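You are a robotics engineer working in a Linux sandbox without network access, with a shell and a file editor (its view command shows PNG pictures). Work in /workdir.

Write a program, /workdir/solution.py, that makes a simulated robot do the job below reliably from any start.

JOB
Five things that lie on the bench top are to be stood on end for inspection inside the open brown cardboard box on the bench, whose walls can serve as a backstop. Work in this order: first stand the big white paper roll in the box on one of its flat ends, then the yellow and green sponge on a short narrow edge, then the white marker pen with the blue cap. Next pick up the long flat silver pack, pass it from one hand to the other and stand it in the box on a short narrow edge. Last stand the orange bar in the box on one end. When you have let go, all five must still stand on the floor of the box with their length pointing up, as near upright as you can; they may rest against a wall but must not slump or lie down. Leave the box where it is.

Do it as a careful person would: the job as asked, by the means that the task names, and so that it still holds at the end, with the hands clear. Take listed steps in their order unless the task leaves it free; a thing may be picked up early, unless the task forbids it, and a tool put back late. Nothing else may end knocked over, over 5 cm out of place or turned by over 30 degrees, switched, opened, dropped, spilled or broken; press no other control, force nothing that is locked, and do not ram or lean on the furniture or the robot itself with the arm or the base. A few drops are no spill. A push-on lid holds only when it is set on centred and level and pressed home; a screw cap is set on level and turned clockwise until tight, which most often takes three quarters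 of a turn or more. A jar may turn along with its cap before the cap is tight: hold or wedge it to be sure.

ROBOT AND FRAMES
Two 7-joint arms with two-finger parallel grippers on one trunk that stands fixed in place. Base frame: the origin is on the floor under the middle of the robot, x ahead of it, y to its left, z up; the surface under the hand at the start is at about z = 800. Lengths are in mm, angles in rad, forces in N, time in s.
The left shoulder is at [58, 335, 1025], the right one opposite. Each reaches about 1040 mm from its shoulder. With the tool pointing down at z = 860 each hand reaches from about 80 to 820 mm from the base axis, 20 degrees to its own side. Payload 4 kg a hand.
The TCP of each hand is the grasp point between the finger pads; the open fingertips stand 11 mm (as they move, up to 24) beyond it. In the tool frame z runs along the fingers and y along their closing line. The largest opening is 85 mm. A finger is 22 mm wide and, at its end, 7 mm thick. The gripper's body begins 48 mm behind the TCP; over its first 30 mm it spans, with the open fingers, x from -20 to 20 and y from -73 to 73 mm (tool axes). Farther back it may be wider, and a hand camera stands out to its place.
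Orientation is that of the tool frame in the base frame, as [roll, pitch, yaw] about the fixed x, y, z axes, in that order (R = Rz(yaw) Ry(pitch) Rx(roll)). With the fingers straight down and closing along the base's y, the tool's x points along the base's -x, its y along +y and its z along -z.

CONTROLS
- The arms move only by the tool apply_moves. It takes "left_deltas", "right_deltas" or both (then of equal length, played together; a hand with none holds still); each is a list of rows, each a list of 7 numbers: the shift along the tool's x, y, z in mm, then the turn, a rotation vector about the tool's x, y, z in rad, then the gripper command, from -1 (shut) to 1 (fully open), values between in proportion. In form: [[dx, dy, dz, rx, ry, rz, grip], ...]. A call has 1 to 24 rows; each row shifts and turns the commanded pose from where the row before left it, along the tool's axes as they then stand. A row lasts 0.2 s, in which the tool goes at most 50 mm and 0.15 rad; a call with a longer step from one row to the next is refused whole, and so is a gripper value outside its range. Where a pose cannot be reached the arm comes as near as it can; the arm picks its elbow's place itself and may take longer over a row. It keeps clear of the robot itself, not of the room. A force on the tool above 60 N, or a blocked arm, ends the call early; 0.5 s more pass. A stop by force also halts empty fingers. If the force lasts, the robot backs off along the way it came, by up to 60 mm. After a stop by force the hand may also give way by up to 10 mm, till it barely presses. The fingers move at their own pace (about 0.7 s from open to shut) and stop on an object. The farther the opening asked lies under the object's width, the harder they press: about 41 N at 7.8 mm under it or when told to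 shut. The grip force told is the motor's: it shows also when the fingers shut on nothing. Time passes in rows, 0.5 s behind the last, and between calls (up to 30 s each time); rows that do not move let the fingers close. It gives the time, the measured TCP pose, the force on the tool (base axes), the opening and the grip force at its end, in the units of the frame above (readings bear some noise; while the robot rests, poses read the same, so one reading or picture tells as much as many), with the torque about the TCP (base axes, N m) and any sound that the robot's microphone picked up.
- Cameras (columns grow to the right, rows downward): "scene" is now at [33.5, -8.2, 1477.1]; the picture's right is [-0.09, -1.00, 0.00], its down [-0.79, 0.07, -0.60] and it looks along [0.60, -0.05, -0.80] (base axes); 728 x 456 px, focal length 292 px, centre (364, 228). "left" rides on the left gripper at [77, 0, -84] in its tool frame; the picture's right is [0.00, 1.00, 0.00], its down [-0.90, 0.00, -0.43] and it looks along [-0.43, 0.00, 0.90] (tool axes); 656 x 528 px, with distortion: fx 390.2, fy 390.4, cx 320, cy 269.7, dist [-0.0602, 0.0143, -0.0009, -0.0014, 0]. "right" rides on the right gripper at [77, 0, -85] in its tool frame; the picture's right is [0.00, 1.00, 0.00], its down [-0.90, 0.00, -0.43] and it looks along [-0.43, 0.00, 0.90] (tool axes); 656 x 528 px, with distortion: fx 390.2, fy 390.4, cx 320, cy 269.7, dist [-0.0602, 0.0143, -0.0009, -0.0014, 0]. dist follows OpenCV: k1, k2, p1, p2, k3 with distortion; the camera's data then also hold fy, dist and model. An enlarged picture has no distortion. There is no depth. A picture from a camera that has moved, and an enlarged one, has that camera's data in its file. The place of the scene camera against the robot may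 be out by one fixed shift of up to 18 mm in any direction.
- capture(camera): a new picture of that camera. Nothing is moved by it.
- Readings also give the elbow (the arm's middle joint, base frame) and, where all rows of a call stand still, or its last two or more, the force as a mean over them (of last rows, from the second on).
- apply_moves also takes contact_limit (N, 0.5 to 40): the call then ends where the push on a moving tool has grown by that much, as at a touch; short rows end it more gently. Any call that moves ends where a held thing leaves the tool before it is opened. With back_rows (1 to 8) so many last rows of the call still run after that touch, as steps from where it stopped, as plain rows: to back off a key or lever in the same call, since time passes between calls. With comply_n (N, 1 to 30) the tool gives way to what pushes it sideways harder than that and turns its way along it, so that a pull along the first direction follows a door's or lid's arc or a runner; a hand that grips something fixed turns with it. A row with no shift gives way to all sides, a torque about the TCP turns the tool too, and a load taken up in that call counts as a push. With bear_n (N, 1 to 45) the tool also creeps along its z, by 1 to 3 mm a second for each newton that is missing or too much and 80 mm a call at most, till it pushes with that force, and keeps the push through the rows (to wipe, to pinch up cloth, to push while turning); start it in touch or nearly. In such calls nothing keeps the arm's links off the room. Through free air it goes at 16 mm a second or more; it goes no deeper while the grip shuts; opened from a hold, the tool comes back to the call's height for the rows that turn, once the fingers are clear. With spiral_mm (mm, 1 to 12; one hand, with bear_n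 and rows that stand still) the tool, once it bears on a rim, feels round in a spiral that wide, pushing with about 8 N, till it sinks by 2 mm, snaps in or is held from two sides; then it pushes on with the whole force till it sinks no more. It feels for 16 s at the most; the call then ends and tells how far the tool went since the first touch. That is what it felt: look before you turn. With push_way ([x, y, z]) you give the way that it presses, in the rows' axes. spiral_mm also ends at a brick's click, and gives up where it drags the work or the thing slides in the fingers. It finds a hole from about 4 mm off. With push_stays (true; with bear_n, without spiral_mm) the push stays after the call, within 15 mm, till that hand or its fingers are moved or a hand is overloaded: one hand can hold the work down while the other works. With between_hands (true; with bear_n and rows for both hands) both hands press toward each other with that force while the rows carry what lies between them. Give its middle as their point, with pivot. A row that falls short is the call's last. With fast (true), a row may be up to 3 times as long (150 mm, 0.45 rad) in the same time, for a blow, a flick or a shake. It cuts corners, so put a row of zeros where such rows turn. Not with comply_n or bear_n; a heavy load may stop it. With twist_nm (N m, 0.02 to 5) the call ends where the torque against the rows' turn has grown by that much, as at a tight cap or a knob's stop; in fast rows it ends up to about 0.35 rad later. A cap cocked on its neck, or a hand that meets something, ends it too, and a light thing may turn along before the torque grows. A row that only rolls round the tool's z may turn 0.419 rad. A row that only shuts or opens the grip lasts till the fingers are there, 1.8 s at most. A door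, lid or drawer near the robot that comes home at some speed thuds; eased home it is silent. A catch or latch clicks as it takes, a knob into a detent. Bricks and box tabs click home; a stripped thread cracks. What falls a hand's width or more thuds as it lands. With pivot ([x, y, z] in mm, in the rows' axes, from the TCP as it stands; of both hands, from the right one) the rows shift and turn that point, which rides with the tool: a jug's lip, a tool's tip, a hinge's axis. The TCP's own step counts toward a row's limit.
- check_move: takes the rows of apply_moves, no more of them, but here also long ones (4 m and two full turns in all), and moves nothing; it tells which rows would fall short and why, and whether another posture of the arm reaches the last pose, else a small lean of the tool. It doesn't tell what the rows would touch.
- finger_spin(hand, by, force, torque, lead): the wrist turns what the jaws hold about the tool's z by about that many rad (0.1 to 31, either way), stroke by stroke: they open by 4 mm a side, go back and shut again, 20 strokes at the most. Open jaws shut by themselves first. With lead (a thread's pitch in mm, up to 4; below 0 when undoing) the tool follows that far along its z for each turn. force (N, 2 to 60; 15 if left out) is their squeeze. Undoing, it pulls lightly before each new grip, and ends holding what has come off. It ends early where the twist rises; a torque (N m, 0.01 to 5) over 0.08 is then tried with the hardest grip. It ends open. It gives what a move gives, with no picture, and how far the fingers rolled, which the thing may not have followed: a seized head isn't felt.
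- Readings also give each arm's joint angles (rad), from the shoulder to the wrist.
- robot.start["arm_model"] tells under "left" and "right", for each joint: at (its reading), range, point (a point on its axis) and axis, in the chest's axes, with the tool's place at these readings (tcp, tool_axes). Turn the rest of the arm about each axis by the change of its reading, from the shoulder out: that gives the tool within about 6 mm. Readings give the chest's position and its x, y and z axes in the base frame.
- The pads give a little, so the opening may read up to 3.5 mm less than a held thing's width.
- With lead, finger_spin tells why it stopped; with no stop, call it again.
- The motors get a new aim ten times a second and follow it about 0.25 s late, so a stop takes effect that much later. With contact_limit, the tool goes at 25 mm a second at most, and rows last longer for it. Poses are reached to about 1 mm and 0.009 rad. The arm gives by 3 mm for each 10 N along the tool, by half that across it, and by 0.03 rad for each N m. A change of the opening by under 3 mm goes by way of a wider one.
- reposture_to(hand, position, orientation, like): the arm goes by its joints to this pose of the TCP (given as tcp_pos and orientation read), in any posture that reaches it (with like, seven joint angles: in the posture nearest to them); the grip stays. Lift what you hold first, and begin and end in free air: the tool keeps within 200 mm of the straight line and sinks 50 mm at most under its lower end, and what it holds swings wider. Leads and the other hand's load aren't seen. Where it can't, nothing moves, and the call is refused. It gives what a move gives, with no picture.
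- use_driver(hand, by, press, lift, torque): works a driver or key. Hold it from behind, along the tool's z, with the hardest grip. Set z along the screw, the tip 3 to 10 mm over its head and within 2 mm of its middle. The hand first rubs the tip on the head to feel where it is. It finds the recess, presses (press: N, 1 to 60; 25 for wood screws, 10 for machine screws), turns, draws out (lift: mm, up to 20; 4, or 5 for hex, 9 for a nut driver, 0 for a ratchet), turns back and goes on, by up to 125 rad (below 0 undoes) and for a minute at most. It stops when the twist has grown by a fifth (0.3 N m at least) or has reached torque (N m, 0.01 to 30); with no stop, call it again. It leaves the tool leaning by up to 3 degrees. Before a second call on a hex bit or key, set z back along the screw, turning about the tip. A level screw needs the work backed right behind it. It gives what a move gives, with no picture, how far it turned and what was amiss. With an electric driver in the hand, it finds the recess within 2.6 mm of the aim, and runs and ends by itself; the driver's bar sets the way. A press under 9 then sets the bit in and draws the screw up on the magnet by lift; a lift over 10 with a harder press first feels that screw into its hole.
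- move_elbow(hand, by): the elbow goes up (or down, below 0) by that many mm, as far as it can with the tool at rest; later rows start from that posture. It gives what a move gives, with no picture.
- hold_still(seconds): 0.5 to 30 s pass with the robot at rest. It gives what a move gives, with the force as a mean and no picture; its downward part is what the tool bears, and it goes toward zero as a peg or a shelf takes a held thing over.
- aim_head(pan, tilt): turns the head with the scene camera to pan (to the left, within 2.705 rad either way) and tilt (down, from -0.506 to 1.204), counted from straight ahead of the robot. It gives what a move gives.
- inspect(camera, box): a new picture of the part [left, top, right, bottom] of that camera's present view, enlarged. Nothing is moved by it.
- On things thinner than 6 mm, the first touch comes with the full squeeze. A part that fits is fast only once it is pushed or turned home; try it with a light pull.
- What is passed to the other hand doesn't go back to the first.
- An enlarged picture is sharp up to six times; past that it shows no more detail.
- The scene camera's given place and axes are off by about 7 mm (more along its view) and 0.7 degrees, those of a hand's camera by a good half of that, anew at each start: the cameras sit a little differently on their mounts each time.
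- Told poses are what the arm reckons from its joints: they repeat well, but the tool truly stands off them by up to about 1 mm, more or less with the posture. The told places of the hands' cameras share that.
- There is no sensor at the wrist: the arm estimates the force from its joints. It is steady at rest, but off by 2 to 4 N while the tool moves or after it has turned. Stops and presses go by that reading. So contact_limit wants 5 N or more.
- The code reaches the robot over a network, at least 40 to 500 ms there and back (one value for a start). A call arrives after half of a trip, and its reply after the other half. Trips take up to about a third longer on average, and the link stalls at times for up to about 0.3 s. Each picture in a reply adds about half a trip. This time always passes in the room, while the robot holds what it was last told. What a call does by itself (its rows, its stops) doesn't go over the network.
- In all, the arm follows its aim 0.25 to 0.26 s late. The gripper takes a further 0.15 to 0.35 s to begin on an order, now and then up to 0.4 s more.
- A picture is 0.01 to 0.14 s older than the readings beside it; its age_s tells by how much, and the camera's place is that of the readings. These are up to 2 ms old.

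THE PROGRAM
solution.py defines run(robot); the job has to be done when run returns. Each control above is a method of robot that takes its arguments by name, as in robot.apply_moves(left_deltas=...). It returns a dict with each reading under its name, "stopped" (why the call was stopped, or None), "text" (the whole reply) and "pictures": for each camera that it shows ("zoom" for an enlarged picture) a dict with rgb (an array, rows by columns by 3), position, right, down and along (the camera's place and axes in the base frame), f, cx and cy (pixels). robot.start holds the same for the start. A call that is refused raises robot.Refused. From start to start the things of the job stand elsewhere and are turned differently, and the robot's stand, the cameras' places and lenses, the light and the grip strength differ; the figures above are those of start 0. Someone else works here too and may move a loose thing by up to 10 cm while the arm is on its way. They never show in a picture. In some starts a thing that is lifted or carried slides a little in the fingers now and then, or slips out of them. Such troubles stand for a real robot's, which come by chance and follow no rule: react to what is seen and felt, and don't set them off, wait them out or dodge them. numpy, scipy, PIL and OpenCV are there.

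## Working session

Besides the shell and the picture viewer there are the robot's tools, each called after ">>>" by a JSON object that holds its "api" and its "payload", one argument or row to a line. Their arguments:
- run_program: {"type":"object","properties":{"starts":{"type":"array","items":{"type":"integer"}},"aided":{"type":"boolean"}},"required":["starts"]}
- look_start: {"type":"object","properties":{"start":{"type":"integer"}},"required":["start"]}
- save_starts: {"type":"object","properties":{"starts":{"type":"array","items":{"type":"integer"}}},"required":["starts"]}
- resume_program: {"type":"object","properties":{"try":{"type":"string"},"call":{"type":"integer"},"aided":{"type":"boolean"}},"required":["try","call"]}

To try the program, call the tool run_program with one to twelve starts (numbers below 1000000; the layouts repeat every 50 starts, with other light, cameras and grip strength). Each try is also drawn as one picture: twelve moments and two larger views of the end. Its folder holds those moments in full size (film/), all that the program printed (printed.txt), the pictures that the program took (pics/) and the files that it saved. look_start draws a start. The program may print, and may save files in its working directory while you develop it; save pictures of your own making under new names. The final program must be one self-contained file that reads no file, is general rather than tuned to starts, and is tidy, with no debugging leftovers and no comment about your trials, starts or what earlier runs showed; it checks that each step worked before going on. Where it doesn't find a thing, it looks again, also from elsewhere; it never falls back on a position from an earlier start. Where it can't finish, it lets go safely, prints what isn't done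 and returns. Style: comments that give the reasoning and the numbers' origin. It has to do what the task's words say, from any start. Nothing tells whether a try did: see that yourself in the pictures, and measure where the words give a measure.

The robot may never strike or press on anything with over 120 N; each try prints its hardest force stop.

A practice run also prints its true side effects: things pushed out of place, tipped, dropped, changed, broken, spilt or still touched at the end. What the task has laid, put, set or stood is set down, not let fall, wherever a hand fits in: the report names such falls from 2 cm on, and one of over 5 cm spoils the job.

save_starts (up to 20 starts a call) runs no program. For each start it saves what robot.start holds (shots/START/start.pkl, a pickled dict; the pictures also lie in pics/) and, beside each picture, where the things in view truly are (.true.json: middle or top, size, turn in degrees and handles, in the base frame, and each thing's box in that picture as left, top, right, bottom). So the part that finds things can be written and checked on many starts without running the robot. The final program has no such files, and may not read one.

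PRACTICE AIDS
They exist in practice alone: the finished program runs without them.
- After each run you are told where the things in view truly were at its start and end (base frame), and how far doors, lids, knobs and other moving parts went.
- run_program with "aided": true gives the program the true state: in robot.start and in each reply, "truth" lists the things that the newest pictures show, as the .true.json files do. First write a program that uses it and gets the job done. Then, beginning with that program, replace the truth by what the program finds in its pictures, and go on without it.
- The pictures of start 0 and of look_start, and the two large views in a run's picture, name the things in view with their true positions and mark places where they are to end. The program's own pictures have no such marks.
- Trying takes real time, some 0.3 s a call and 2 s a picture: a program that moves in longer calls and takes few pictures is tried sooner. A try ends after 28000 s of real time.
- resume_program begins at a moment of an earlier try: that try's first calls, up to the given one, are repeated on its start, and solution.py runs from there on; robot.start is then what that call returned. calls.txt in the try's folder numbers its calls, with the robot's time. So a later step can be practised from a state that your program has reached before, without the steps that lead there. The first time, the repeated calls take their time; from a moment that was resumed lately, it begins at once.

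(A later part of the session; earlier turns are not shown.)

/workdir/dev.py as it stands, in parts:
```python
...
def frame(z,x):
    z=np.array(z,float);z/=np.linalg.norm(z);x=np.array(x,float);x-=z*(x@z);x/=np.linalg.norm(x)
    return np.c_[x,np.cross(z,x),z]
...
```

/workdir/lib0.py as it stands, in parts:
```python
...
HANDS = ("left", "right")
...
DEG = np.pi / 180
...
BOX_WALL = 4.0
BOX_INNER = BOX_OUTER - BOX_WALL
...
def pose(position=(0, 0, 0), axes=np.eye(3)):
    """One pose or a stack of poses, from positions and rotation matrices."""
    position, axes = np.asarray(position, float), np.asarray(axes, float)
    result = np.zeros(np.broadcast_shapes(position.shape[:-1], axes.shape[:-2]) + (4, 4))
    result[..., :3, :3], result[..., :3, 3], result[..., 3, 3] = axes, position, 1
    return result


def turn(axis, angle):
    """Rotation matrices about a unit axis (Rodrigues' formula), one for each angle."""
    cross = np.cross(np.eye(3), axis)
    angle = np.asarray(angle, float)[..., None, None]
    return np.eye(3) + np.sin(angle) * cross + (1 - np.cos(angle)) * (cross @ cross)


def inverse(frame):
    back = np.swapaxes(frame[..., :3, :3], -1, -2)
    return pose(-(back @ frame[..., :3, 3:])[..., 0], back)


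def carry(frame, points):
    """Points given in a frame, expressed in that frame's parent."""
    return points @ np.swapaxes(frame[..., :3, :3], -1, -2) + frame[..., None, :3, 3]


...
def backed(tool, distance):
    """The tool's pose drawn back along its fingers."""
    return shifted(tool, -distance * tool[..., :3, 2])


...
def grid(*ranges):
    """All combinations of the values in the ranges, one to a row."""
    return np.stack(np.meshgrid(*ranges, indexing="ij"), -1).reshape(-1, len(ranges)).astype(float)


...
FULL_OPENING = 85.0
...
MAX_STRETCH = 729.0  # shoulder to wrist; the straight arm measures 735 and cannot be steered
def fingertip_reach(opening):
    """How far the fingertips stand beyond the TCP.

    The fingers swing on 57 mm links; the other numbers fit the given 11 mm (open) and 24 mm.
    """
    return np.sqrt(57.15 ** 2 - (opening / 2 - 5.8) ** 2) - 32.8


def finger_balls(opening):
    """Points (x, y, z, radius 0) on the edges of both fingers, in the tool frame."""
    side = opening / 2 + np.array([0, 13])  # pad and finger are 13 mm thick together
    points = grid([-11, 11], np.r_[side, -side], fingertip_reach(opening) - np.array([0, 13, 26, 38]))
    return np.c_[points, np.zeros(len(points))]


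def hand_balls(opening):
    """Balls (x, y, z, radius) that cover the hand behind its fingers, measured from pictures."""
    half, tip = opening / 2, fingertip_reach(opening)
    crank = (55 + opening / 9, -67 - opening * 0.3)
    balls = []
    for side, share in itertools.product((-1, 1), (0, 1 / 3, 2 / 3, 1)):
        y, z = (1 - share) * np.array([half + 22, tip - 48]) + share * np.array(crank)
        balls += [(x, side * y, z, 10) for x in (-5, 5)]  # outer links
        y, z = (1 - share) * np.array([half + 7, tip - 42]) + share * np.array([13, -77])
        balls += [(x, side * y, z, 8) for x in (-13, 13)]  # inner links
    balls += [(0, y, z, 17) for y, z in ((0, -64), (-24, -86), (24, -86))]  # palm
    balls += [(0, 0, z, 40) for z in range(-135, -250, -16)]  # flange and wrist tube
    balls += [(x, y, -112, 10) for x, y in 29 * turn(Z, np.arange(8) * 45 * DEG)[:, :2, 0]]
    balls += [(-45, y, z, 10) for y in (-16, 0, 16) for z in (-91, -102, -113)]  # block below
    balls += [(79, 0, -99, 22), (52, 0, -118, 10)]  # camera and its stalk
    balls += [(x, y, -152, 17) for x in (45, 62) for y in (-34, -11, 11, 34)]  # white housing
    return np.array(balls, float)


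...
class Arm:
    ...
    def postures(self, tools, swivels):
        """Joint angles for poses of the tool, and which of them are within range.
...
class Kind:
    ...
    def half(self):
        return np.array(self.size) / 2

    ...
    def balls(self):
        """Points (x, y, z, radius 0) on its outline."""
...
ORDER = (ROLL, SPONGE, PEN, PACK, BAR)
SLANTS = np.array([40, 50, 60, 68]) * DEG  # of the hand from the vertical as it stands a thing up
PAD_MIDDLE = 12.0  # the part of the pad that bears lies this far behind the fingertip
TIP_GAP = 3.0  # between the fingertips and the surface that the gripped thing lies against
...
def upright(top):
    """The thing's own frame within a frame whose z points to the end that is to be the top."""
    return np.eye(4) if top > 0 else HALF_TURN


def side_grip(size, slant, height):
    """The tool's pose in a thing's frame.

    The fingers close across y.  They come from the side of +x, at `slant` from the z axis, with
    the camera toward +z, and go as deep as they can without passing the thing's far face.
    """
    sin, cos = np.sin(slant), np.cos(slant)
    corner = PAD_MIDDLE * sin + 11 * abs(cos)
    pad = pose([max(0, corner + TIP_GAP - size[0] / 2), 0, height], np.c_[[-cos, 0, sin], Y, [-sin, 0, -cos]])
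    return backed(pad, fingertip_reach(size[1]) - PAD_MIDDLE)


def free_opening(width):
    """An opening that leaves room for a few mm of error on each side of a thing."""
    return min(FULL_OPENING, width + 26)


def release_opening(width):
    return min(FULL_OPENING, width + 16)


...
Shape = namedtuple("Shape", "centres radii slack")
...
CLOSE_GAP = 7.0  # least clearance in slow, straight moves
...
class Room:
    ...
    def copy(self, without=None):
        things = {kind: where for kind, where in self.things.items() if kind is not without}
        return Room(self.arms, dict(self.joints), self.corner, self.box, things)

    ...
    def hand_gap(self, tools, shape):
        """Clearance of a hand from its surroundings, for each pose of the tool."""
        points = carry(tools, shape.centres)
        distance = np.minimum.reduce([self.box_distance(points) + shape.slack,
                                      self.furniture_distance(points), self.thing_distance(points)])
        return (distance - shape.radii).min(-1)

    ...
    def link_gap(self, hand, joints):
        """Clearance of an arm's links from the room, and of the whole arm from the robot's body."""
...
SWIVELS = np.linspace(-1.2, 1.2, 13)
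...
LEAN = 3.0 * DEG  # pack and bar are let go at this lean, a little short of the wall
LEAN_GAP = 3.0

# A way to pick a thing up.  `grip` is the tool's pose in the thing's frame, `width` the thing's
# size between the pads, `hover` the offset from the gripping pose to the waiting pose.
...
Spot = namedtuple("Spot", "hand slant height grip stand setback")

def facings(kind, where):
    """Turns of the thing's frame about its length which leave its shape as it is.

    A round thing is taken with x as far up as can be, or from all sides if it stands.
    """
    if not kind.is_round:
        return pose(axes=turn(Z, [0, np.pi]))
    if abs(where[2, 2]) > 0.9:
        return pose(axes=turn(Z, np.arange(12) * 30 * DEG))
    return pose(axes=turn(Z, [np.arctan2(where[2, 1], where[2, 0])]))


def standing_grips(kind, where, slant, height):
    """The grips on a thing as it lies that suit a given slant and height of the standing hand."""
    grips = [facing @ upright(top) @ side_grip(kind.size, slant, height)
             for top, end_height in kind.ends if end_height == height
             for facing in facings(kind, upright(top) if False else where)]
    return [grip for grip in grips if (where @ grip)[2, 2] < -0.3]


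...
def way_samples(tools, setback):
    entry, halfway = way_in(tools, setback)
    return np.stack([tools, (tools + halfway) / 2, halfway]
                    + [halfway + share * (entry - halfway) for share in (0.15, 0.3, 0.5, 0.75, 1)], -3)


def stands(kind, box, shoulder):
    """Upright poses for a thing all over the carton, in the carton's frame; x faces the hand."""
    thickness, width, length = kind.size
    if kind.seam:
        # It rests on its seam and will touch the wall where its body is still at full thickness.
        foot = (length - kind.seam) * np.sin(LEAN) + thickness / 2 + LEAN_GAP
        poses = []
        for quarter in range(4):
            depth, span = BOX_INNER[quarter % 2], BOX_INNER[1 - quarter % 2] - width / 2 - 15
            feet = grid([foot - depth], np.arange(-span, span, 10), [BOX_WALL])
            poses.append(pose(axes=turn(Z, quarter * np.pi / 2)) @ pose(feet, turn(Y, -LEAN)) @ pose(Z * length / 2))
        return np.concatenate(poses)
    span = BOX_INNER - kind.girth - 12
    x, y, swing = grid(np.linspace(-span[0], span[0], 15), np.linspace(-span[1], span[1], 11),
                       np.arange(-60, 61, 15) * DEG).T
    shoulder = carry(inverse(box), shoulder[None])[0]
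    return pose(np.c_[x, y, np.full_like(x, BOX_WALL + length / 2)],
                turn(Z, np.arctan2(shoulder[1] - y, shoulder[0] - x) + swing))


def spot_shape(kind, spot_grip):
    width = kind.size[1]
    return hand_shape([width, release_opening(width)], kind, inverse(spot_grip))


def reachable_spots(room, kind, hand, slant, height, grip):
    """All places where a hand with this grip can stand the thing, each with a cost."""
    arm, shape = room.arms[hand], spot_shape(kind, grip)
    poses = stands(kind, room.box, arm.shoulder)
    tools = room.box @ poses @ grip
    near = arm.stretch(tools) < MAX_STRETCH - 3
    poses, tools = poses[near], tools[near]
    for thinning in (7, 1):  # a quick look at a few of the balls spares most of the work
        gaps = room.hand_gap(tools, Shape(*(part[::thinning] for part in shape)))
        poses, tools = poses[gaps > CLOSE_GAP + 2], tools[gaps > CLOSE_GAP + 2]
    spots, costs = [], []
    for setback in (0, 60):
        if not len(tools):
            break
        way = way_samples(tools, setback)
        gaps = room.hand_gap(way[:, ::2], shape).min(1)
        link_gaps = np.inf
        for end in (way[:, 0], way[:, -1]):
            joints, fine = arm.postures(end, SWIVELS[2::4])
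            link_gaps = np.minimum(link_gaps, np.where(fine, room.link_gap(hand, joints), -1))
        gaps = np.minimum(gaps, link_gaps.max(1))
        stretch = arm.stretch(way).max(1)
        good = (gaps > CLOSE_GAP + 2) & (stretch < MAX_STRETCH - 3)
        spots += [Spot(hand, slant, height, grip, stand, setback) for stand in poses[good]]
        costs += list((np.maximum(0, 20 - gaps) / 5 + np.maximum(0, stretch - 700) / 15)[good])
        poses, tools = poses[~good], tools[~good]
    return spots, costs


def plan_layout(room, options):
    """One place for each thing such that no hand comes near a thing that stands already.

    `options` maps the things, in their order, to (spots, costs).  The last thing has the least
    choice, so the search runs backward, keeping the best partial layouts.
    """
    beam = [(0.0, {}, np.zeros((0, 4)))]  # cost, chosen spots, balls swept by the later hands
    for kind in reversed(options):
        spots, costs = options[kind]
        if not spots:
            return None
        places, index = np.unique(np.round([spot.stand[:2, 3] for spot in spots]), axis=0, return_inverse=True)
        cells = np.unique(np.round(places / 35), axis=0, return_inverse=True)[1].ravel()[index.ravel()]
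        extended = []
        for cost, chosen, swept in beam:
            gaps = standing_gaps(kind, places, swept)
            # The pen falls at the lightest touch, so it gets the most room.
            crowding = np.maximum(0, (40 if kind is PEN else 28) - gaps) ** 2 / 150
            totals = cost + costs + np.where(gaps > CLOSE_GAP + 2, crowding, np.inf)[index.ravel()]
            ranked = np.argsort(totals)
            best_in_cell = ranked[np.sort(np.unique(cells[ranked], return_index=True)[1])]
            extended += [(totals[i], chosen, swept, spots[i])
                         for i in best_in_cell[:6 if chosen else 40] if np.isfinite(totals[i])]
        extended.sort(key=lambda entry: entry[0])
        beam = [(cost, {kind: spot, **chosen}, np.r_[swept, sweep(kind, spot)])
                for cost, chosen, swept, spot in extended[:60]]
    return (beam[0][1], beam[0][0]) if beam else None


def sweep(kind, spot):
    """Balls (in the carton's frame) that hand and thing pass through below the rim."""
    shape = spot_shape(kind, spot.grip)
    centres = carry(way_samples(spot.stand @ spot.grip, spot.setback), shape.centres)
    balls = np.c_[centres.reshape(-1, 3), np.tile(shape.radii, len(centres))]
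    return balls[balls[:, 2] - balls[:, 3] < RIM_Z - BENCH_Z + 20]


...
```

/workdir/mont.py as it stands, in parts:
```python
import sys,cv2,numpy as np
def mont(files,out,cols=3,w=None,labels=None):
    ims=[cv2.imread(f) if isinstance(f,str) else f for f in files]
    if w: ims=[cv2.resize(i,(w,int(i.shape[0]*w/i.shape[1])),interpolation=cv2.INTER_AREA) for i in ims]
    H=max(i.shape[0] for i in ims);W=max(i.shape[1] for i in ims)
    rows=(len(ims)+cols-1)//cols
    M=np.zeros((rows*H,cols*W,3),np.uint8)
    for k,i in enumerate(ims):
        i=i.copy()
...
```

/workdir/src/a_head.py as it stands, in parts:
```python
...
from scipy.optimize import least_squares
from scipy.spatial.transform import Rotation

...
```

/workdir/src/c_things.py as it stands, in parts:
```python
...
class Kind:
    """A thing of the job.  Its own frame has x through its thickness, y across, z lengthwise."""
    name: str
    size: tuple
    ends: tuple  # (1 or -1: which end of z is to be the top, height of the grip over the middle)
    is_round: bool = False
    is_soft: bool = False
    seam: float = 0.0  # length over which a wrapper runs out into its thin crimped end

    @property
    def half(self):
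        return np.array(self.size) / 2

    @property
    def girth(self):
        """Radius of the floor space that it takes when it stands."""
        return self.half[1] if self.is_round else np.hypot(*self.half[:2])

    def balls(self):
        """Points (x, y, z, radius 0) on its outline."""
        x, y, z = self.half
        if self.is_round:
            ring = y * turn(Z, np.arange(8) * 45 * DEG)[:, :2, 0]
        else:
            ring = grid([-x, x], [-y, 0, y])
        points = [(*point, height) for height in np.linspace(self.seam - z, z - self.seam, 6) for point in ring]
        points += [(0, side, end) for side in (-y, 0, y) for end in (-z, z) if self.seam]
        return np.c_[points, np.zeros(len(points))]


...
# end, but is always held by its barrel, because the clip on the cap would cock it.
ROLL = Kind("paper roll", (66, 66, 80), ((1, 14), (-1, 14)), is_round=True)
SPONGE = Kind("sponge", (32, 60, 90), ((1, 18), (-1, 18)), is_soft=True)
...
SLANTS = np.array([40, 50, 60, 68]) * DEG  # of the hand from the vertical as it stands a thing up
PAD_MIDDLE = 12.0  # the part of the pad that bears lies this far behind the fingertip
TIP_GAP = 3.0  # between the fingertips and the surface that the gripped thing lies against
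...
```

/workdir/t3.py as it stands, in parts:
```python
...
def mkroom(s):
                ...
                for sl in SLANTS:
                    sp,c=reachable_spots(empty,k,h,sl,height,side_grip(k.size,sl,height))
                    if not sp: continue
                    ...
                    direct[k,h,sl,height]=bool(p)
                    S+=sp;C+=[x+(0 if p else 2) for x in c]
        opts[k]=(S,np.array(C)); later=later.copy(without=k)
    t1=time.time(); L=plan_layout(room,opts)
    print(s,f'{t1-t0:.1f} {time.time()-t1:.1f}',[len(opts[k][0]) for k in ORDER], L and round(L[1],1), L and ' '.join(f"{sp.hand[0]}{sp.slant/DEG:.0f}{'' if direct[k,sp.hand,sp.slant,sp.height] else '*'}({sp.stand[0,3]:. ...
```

View /workdir/v/m.png

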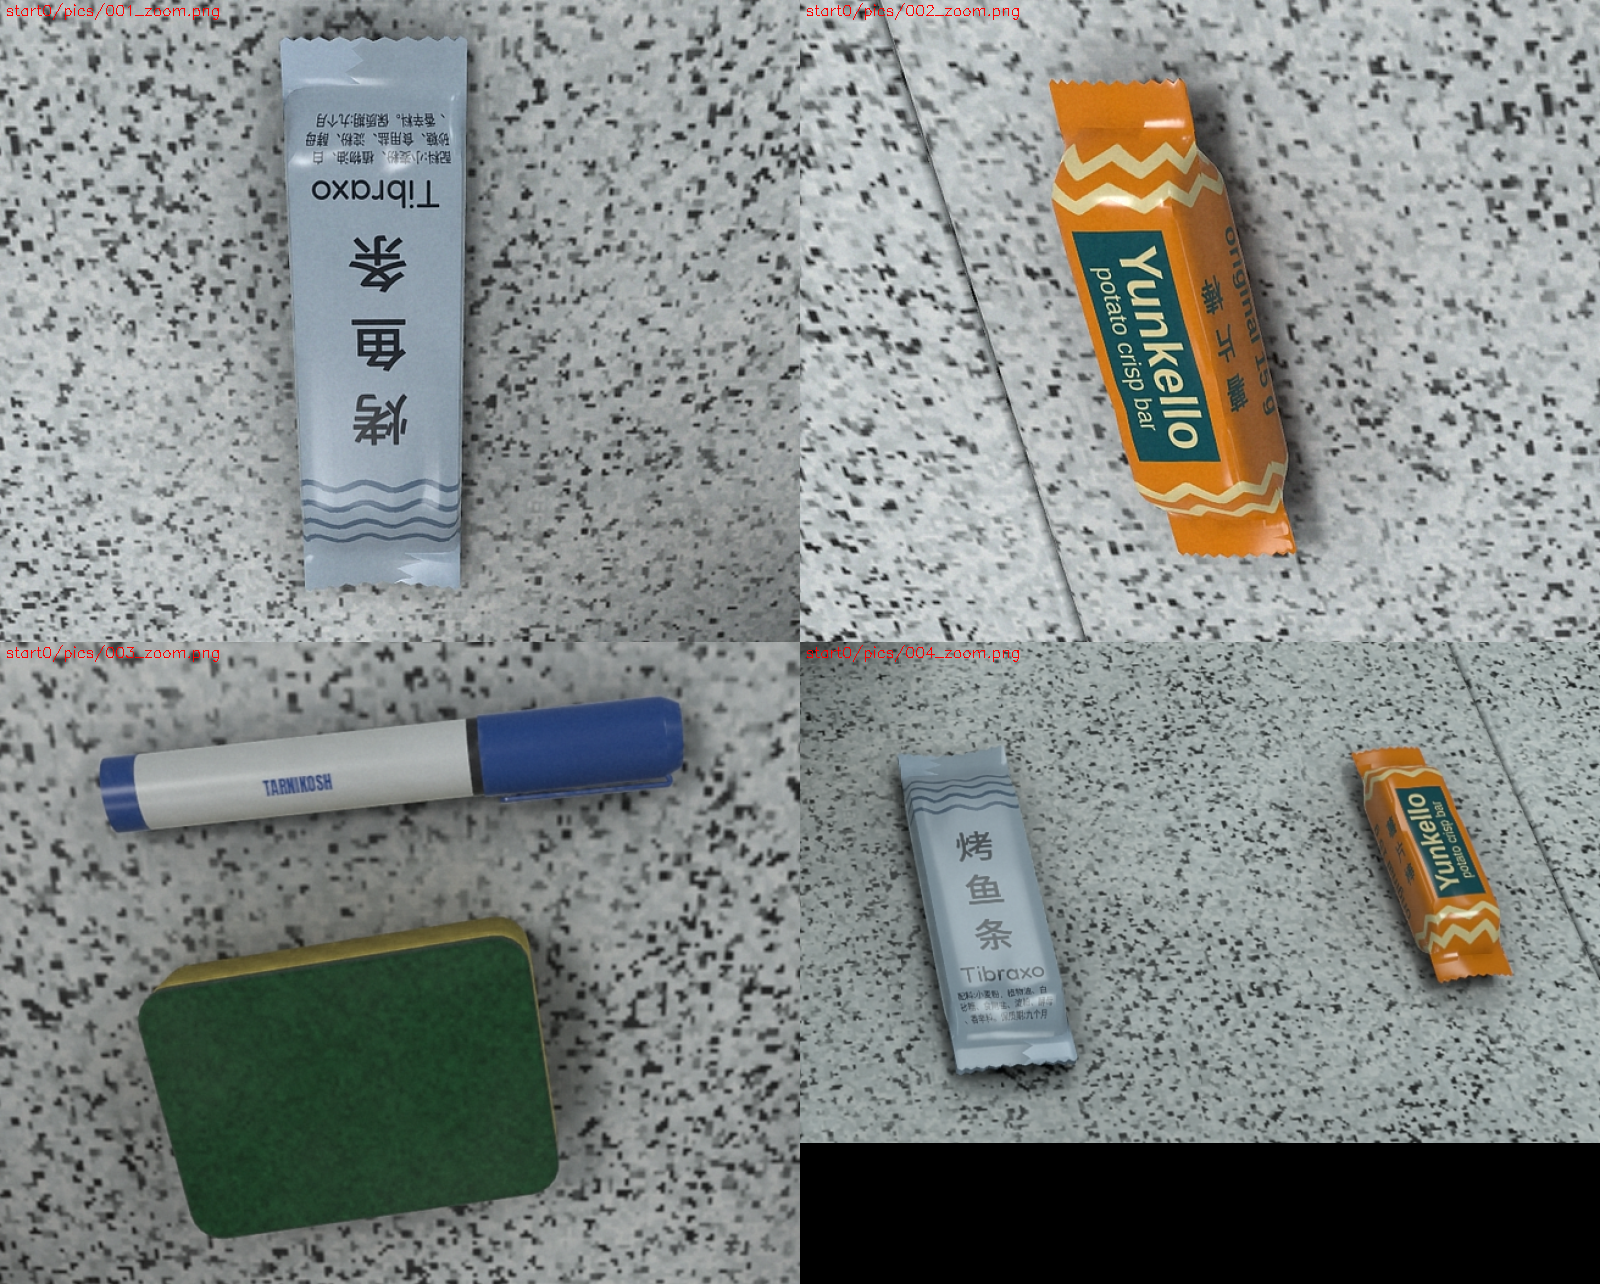

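```bash
cd /workdir; python3 - <<'E'
import re
p='src/b_arm.py'; s=open(p).read()
old=s[s.index('def finger_balls'):s.index('def hand_balls')]
new='''def finger_balls(opening):
    """Points (x, y, z, radius 0) on the edges of both fingers, in the tool frame."""
    points = [(x, side * (opening / 2 + y), fingertip_reach(opening) - back, 0)
              for back, thickness in ((0, 7), (13, 10), (26, 13), (38, 13))
              for x, y, side in itertools.product((-11, 11), (0, thickness), (-1, 1))]
    return np.array(points, float)


'''
s=s.replace(old,new); open(p,'w').write(s)

p='src/c_things.py'; s=open(p).read()
old=s[s.index('def side_grip'):s.index('def free_opening')]
new='''def side_grip(kind, slant, height):
    """The tool's pose in a thing's frame.

    The fingers close across y.  They come from the side of +x, at `slant` from the z axis, with
    the camera toward +z.  They stop short of the thing's far face, and of a thing that is to
    lean they take only the nearer part, which keeps them off the wall.
    """
    thickness, width, _ = kind.size
    sin, cos = np.sin(slant), np.cos(slant)
    depth = min(thickness - TIP_GAP, 19 if kind.seam else np.inf)  # of the fingertips' corner
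    middle = max(0, thickness / 2 - depth + PAD_MIDDLE * sin + 11 * abs(cos))
    pad = pose([middle, 0, height], np.c_[[-cos, 0, sin], Y, [-sin, 0, -cos]])
    return backed(pad, fingertip_reach(width) - PAD_MIDDLE)


'''
s=s.replace(old,new).replace('return min(FULL_OPENING, width + 16)','return min(FULL_OPENING, width + 14)'); open(p,'w').write(s)

p='src/e_plan.py'; s=open(p).read()
s=s.replace('side_grip(kind.size,','side_grip(kind,').replace('facings(kind, upright(top) if False else where)','facings(kind, where)')
old=s[s.index('def stands('):s.index('def spot_shape')]
new='''def free_stands(kind, box, shoulder):
    """Upright poses all over the carton, in its frame, and their costs; x faces the hand."""
    span = BOX_INNER - kind.girth - 12
    x, y, swing = grid(np.linspace(-span[0], span[0], 15), np.linspace(-span[1], span[1], 11),
                       np.arange(-60, 61, 15) * DEG).T
    shoulder = carry(inverse(box), shoulder[None])[0]
    return pose(np.c_[x, y, np.full_like(x, BOX_WALL + kind.half[2])],
                turn(Z, np.arctan2(shoulder[1] - y, shoulder[0] - x) + swing)), np.zeros(len(x))


def leaning_stands(kind, grip):
    """Poses along the walls from which the thing tips the last bit onto the wall, with costs.

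    Flat on the wall is best.  Set askew, it rests on its seam and one edge, which holds as well.
    """
    poses, costs = [], []
    for skew in np.arange(-45, 46, 15) * DEG:
        leaning = pose(axes=turn(Z, skew) @ turn(Y, -LEAN)) @ pose(Z * kind.half[2])  # wall toward -x
        body = -carry(leaning, kind.balls()[:, :3])[:, 0].min()
        fingers = -carry(leaning @ grip, finger_balls(release_opening(kind.size[1]))[:, :3])[:, 0].min()
        foot = max(body, fingers) + LEAN_GAP
        tipping = (foot - body) / np.cos(skew) / (kind.size[2] - kind.seam)
        for quarter in range(4):
            depth, span = BOX_INNER[quarter % 2], BOX_INNER[1 - quarter % 2] - kind.half[1] - 15
            feet = grid([foot - depth], np.arange(-span, span, 10), [BOX_WALL])
            poses.append(pose(axes=turn(Z, quarter * np.pi / 2)) @ pose(feet) @ leaning)
            costs.append(np.full(len(feet), tipping / (2 * DEG) + (skew / (35 * DEG)) ** 2))
    return np.concatenate(poses), np.concatenate(costs)


'''
s=s.replace(old,new)
old=s[s.index('def reachable_spots'):s.index('def plan_layout')]
new='''def reachable_spots(room, kind, hand, slant, height, grip):
    """All places where a hand with this grip can stand the thing, each with a cost."""
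    arm, shape = room.arms[hand], spot_shape(kind, grip)
    poses, pose_costs = leaning_stands(kind, grip) if kind.seam else free_stands(kind, room.box, arm.shoulder)
    tools = room.box @ poses @ grip
    left = np.flatnonzero(arm.stretch(tools) < MAX_STRETCH - 3)
    for thinning in (7, 1):  # a quick look at a few of the balls spares most of the work
        left = left[room.hand_gap(tools[left], Shape(*(part[::thinning] for part in shape))) > PLAN_GAP]
    spots, costs = [], []
    for setback in (0, 60):
        if not len(left):
            break
        way = way_samples(tools[left], setback)
        gaps = room.hand_gap(way[:, 2::2], shape).min(1)
        link_gaps = np.inf
        for end in (way[:, 0], way[:, -1]):
            joints, fine = arm.postures(end, SWIVELS[2::4])
            link_gaps = np.minimum(link_gaps, np.where(fine, room.link_gap(hand, joints), -1))
        gaps = np.minimum(gaps, link_gaps.max(1))
        stretch = arm.stretch(way).max(1)
        good = (gaps > PLAN_GAP) & (stretch < MAX_STRETCH - 3)
        gaps = np.minimum(gaps, room.hand_gap(tools[left], Shape(*(part[shape.slack == 0] for part in shape))))
        spots += [Spot(hand, slant, height, grip, stand, setback) for stand in poses[left[good]]]
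        costs += list((pose_costs[left] + np.maximum(0, 22 - gaps) ** 2 / 50
                       + np.maximum(0, stretch - 700) / 15)[good])
        left = left[~good]
    return spots, costs


'''
s=s.replace(old,new).replace('gaps > CLOSE_GAP + 2','gaps > PLAN_GAP').replace('LEAN_GAP = 3.0\n','LEAN_GAP = 3.0\nPLAN_GAP = CLOSE_GAP + 2  # leaves some play for the grip as it turns out\n')
open(p,'w').write(s)
E
cat > build.py <<'E'
import sys,glob
src=''.join(open(f).read() for f in sorted(glob.glob('/workdir/src/[a-z]_*.py'))).rstrip()+'\n'
open('/workdir/lib0.py','w').write(src)
if len(sys.argv)>1:
    tail='' if sys.argv[1]=='final' else ''.join('\n\n'+open(f).read() for f in sys.argv[1:])
    open('/workdir/solution.py','w').write(src+tail)
E
python3 build.py; sed -i 's/side_grip(k.size,/side_grip(k,/' t3.py
sed -i 's/({sp.stand\[0,3\]:.0f},{sp.stand\[1,3\]:.0f})"/({sp.stand[0,3]:.0f},{sp.stand[1,3]:.0f}"+(f" s{(np.degrees(np.arctan2(sp.stand[1,1],sp.stand[0,1]))+45.5)%90-45.5:.0f})" if k.seam else ")")/' t3.py
(python3 t3.py 12 13 16 22 0 1 > /tmp/a.txt &  python3 t3.py 24 31 32 44 9 11 > /tmp/b.txt; wait); cat /tmp/a.txt /tmp/b.txt
```

```text
12 3.8 1.0 [123, 164, 508, 153, 73] 14.0 l50*(75,-69) l50(37,17) l50(0,-110) l68(148,-21 s-30) l60*(-105,-109 s-15)
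13 4.4 1.5 [235, 306, 755, 93, 73] 6.0 r40(-19,52) r60(130,-51) r50(44,-66) r68(160,31 s-0) r60(-22,-107 s30)
16 1.9 0.4 [27, 40, 180, 59, 19] 21.9 r50(37,-34) r40*(-19,0) r60(0,-110) r68(148,-11 s-30) r60*(-94,-112 s0)
22 2.6 0.9 [113, 147, 449, 87, 48] 12.2 r50(56,52) r50*(37,-34) r60(22,110) r68(148,24 s30) r60*(-55,109 s-15)
0 7.8 1.1 [768, 941, 2209, 508, 406] 1.8 r50(-19,86) l50(37,-85) r68(155,88) l68(-54,-115 s0) r60(157,1 s-0)
1 6.3 1.7 [533, 603, 1451, 356, 279] 4.2 r40(37,-52) r50(-37,85) r50(-44,-110) r68(154,-60 s-15) r68(154,52 s15)
24 3.3 0.5 [65, 99, 372, 78, 31] 19.0 l50(56,-52) l40*(0,-34) r60(111,44) r68(26,103 s-30) r60(-55,109 s-15)
31 2.4 0.5 [54, 68, 272, 94, 39] 20.2 r50(19,-69) r40*(-19,0) r60*(89,-88) r60(148,-1 s-30) r60*(-53,-109 s15)
32 2.1 0.6 [41, 65, 264, 98, 41] None None
44 2.7 0.5 [17, 40, 243, 94, 29] None None
9 2.2 0.5 [49, 73, 308, 113, 39] 18.9 r50(56,-52) r40*(0,0) r60*(0,-110) r60(148,-1 s-30) r60*(-105,-109 s-15)
11 1.6 0.4 [37, 59, 250, 95, 37] None None
```

```bash
cd /workdir; cat > t4.py <<'E'
from t3 import *
import mont
def draw(room,opts,L=None):
    img=np.full((520,520,3),255,np.uint8); c=room.box[:2,3]
    def px(p): return (int(260-(p[1]-c[1])),int(260-(p[0]-c[0])))
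    cs=carry(room.box,np.array([[1,1,0],[1,-1,0],[-1,-1,0],[-1,1,0]])*[*BOX_INNER,0])
    cv2.polylines(img,[np.array([px(p) for p in cs])],True,(0,0,0),1)
    ims=[]
    for k in opts:
        im=img.copy()
        for sp in opts[k][0]:
            w=room.box@sp.stand; p=w[:3,3]; col=(255,0,0) if sp.hand=='left' else (0,0,255)
            cv2.circle(im,px(p),2,col,-1); cv2.line(im,px(p),px(p+w[:3,0]*sp.slant/DEG/4),col,1)
        if L:
            for kk,sp in L[0].items():
                w=room.box@sp.stand; cv2.circle(im,px(w[:3,3]),int(kk.girth),(0,160,0),2 if kk is k else 1)
            for b in sweep(k,L[0][k]):
                if b[2]-b[3]<100: cv2.circle(im,px(carry(room.box,b[None,:3])[0]),int(b[3])+1,(200,200,200),1)
        cv2.putText(im,k.name,(5,20),0,.6,(0,0,0)); ims.append(im)
    return ims
ims=[]
for s in map(int,sys.argv[1:]):
    room=mkroom(s); room.things={}; opts={}
    for k in ORDER:
        S,C=[],[]
        for h in HANDS:
            for height in {e[1] for e in k.ends}:
                for sl in SLANTS:
                    sp,c=reachable_spots(room,k,h,sl,height,side_grip(k,sl,height)); S+=sp;C+=c
        opts[k]=(S,np.array(C))
    ims+=draw(room,opts,plan_layout(room,opts))
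cv2.imwrite('v/m.png',np.vstack([np.hstack([i[40:480,40:480] for i in ims[j:j+5]]) for j in range(0,len(ims),5)]))
E
python3 t4.py 44 32 11
```

```text
(no output)
```

View /workdir/v/m.png

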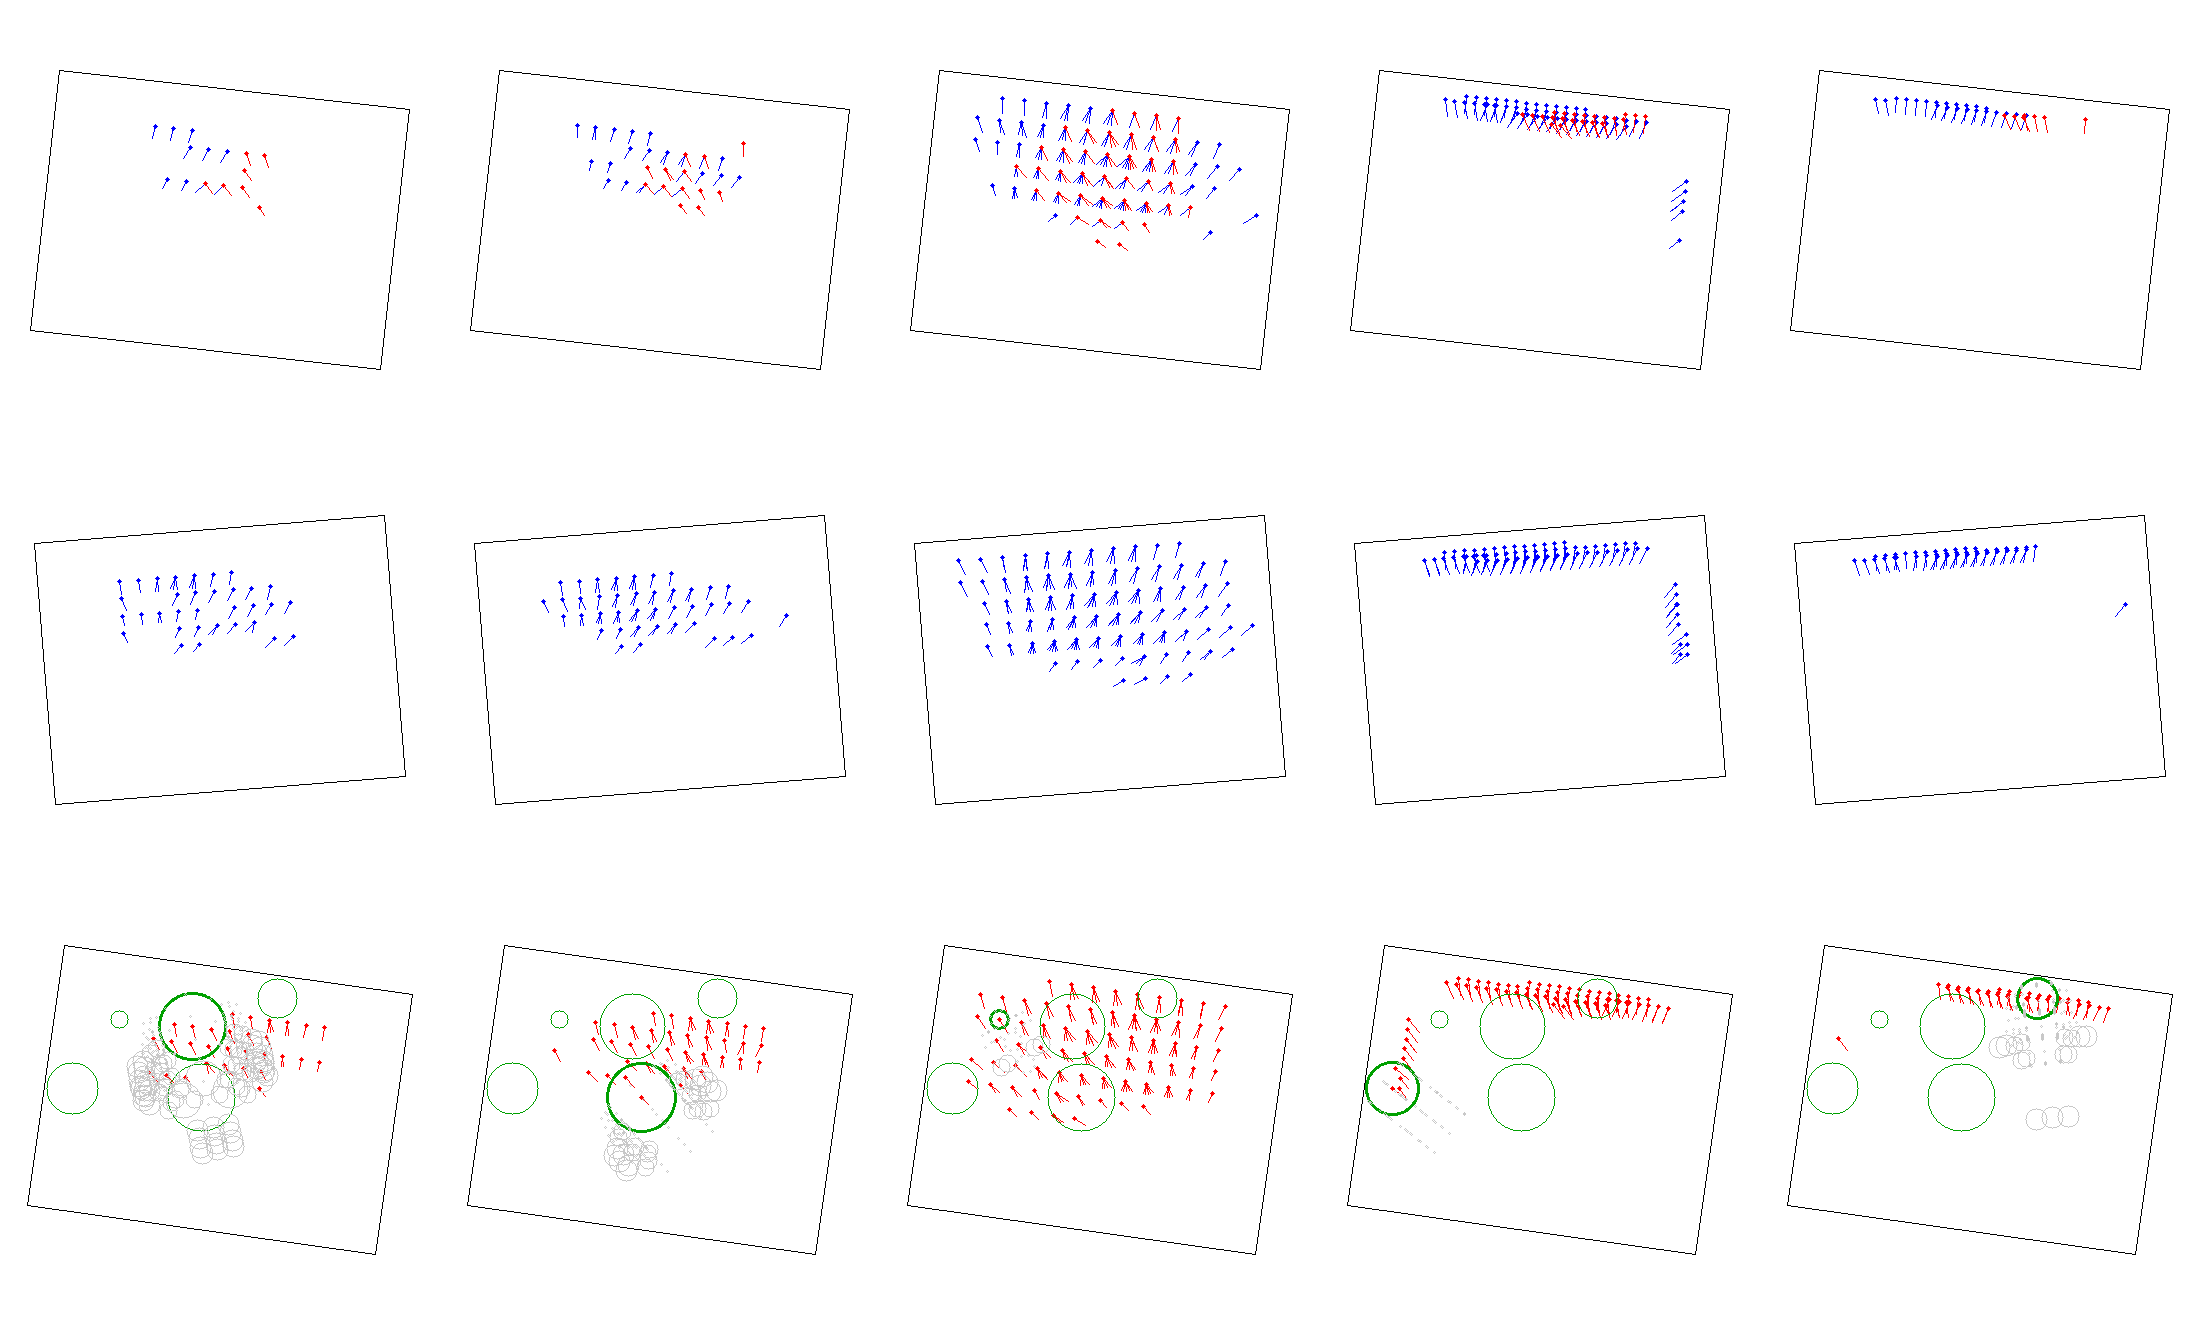

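```bash
cd /workdir; python3 - <<'E'
p='src/c_things.py'; s=open(p).read()
s=s.replace('''    is_round: bool = False
''','''    slants: tuple  # of the hand from the vertical as it stands the thing up, in degrees
    is_round: bool = False
''',1)
old=s[s.index('ROLL = Kind'):s.index('PAD_MIDDLE =')]
new='''ROLL = Kind("paper roll", (66, 66, 80), ((1, 20), (-1, 20)), (20, 30, 42, 50, 58), is_round=True)
SPONGE = Kind("sponge", (32, 60, 90), ((1, 23), (-1, 23)), (20, 30, 42, 50, 58), is_soft=True)
PEN = Kind("marker pen", (18, 18, 135), ((1, 35), (-1, 4)), (46, 53, 60, 68), is_round=True)
PACK = Kind("silver pack", (20, 49, 166), ((1, 44), (-1, 44)), (50, 60, 68, 75), seam=20)
BAR = Kind("orange bar", (28, 30, 125), ((1, 23), (-1, 23)), (46, 53, 60, 68), seam=22)
ORDER = (ROLL, SPONGE, PEN, PACK, BAR)

'''
s=s.replace(old,new)
s=s.replace('''    @property
    def girth(self):
        """Radius of the floor space that it takes when it stands."""
        return self.half[1] if self.is_round else np.hypot(*self.half[:2])
''','''    def footprint(self):
        """Centres and the radius of discs that cover it as it stands, seen from above."""
        x, y, _ = self.half
        if self.is_round:
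            return np.zeros((1, 3)), y
        return np.outer([-2 / 3, 0, 2 / 3], Y * y), np.hypot(x, y / 3)
''')
s=s.replace('''    sin, cos = np.sin(slant), np.cos(slant)
    depth''','''    sin, cos = np.sin(slant * DEG), np.cos(slant * DEG)
    depth''').replace("at `slant` from the z axis, with\n    the camera","at `slant` degrees from the z axis,\n    with the camera")
open(p,'w').write(s)

p='src/e_plan.py'; s=open(p).read()
s=s.replace("span = BOX_INNER - kind.girth - 12","span = BOX_INNER - kind.half[0] - 12")
s=s.replace("np.linspace(-span[0], span[0], 15), np.linspace(-span[1], span[1], 11)","np.linspace(-span[0], span[0], 21), np.linspace(-span[1], span[1], 17)")
s=s.replace("np.arange(-60, 61, 15) * DEG","np.arange(-45, 46, 15) * DEG")
old=s[s.index('def plan_layout'):]
new='''def plan_layout(options):
    """One place for each thing such that no hand comes near a thing that stands already.

    `options` maps the things, in their order, to (spots, costs).  The last thing has the least
    choice, so the search runs backward, keeping the best partial layouts.
    """
    beam = [(0.0, {})]
    for kind in reversed(options):
        spots, costs = options[kind]
        if not spots:
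            return None
        centres, radius = kind.footprint()
        discs = carry(np.array([spot.stand for spot in spots]), centres)[..., :2]
        cells = np.unique(np.round(discs.mean(1) / 30), axis=0, return_inverse=True)[1].ravel()
        known_gaps, extended = {}, []
        for cost, chosen in beam:
            gaps = np.full(len(spots), np.inf)
            for later, spot in chosen.items():
                if id(spot) not in known_gaps:
                    known_gaps[id(spot)] = standing_gaps(discs, kind.size[2], sweep(later, spot)) - radius
                gaps = np.minimum(gaps, known_gaps[id(spot)])
            # The pen falls at the lightest touch, so it gets the most room.
            crowding = np.maximum(0, (40 if kind is PEN else 28) - gaps) ** 2 / 120
            totals = cost + costs + np.where(gaps > PLAN_GAP, crowding, np.inf)
            ranked = np.argsort(totals)
            best_in_cell = ranked[np.sort(np.unique(cells[ranked], return_index=True)[1])]
            extended += [(totals[i], {kind: spots[i], **chosen})
                         for i in best_in_cell[:12 if chosen else 40] if np.isfinite(totals[i])]
        beam = sorted(extended, key=lambda entry: entry[0])[:400]
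    return (beam[0][1], beam[0][0]) if beam else None


def sweep(kind, spot):
    """Balls (in the carton's frame) that hand and thing pass through."""
    shape = spot_shape(kind, spot.grip)
    centres = carry(way_samples(spot.stand @ spot.grip, spot.setback), shape.centres)
    return np.c_[centres.reshape(-1, 3), np.tile(shape.radii, len(centres))]


def standing_gaps(discs, height, balls):
    """Distance of the balls from upright lines of this height; a group of lines counts as one."""
    above = np.maximum(balls[:, 2] - BOX_WALL - height, 0)
    gaps = np.full(discs.shape[:-1], np.inf)
    for radius in np.unique(balls[above - balls[:, 3] < 40, 3]):
        tree = KDTree(np.c_[balls[:, :2], above][balls[:, 3] == radius])
        gaps = np.minimum(gaps, tree.query(np.dstack([discs, np.zeros_like(gaps)]))[0] - radius)
    return gaps.min(1)


'''
s=s.replace(old,new)
open(p,'w').write(s)
E
echo
```

```text
(no output)
```

```bash
cd /workdir; python3 - <<'E'
p='src/e_plan.py'; s=open(p).read()
old=s[s.index('def standing_gaps'):]
new='''def standing_gaps(discs, radius, height, balls):
    """Clearance from the balls of a thing that stands on each group of discs."""
    above = np.maximum(balls[:, 2] - BOX_WALL - height, 0)
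    balls, above = balls[above - balls[:, 3] < 40], above[above - balls[:, 3] < 40]
    beside = np.maximum(cdist(discs.reshape(-1, 2), balls[:, :2]) - radius, 0)
    gaps = (np.sqrt(beside ** 2 + above ** 2) - balls[:, 3]).min(1, initial=np.inf)
    return gaps.reshape(len(discs), -1).min(1)


'''
s=s.replace(old,new)
s=s.replace("standing_gaps(discs, kind.size[2], sweep(later, spot)) - radius","standing_gaps(discs, radius, kind.size[2], sweep(later, spot))")
s=s.replace('''        if not spots:
            return None
        centres, radius = kind.footprint()
''','''        if not spots:
            return None
        cheapest = np.argsort(costs)[:500]
        spots, costs = [spots[i] for i in cheapest], np.array(costs)[cheapest]
        centres, radius = kind.footprint()
''')
s=s.replace('''    for thinning in (7, 1):  # a quick look at a few of the balls spares most of the work
        left = left[room.hand_gap(tools[left], Shape(*(part[::thinning] for part in shape))) > PLAN_GAP]
''','''    left = np.random.default_rng(0).permutation(left)
    for thinning, most in ((9, 250), (1, 120)):  # a quick look at a few of the balls spares most of the work
        left = left[room.hand_gap(tools[left], Shape(*(part[::thinning] for part in shape))) > PLAN_GAP][:most]
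''')
open(p,'w').write(s)
p='src/a_head.py'; s=open(p).read()
s=s.replace("from scipy.spatial.transform","from scipy.spatial.distance import cdist\nfrom scipy.spatial.transform"); open(p,'w').write(s)
for p in ('t3.py','t4.py'):
    s=open(p).read()
    s=s.replace('in SLANTS','in k.slants').replace('plan_layout(room,opts)','plan_layout(opts)').replace('sp.slant/DEG','sp.slant').replace('int(kk.girth)','int(kk.half[1])').replace('(0 if p else 2)','(0 if p else 3)')
    open(p,'w').write(s)
E
python3 build.py; export OMP_NUM_THREADS=1;
(python3 t3.py 12 13 16 22 0 1 > /tmp/a.txt &  python3 t3.py 24 31 32 44 9 11 > /tmp/b.txt; wait); cat /tmp/a.txt /tmp/b.txt
```

```text
12 3.4 1.0 [239, 299, 563, 175, 100] 9.7 l58(66,-64) l50(44,26) l53(0,-110) l68(148,-21 s-30) l60*(-84,-112 s0)
13 2.8 1.3 [420, 469, 592, 128, 77] 4.3 r42(13,54) r58(118,-52) r53(46,-69) r75(160,41 s-0) r60(-22,-107 s30)
16 2.2 0.3 [74, 95, 350, 61, 23] 22.1 r50(39,-54) r42*(0,0) r60(0,-110) r68(148,-1 s-30) r60*(-84,-112 s0)
22 3.0 0.7 [242, 283, 528, 105, 63] 9.9 r50(39,43) r20*(-74,-26) r60(16,110) r50(-75,109 s-15) r68(154,-8 s15)
0 6.8 2.8 [894, 1036, 1247, 578, 469] 1.6 r50(-13,75) l50(0,-90) l60(108,-110) l60(-84,-115 s0) r60(157,1 s-0)
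1 5.9 1.5 [514, 614, 950, 397, 317] 3.7 r42(-13,75) r58(133,-52) r46(31,-96) l68(-52,-109 s15) r68(152,83 s30)
24 3.5 0.5 [165, 229, 676, 92, 36] 11.8 l50(39,54) l50(30,-39) r60(0,110) r68(148,4 s30) r60(-86,112 s-0)
31 2.2 0.5 [123, 157, 354, 104, 47] 18.8 r50(52,-43) r42*(0,0) r60*(0,-110) r68(148,-11 s-30) r60*(-84,-112 s0)
32 2.4 0.5 [103, 117, 333, 106, 49] 13.0 l50(79,54) l42(-15,13) l60(16,110) l60(148,-6 s30) l60*(-86,112 s-0)
44 3.1 0.5 [64, 83, 458, 99, 29] 23.4 l50(66,-86) r50(30,-26) l46*(108,-41) r68(-22,-109 s15) r60*(-94,-112 s0)
9 3.7 0.9 [96, 155, 442, 121, 49] 17.7 r50(13,-86) r42(0,-13) r60*(78,-82) r60(148,-1 s-30) r60*(-84,-112 s0)
11 3.2 0.6 [95, 115, 313, 100, 44] 18.3 r50(66,-54) r42(-15,-13) r53*(0,-110) r68(148,-11 s-30) r60*(-84,-112 s0)
```

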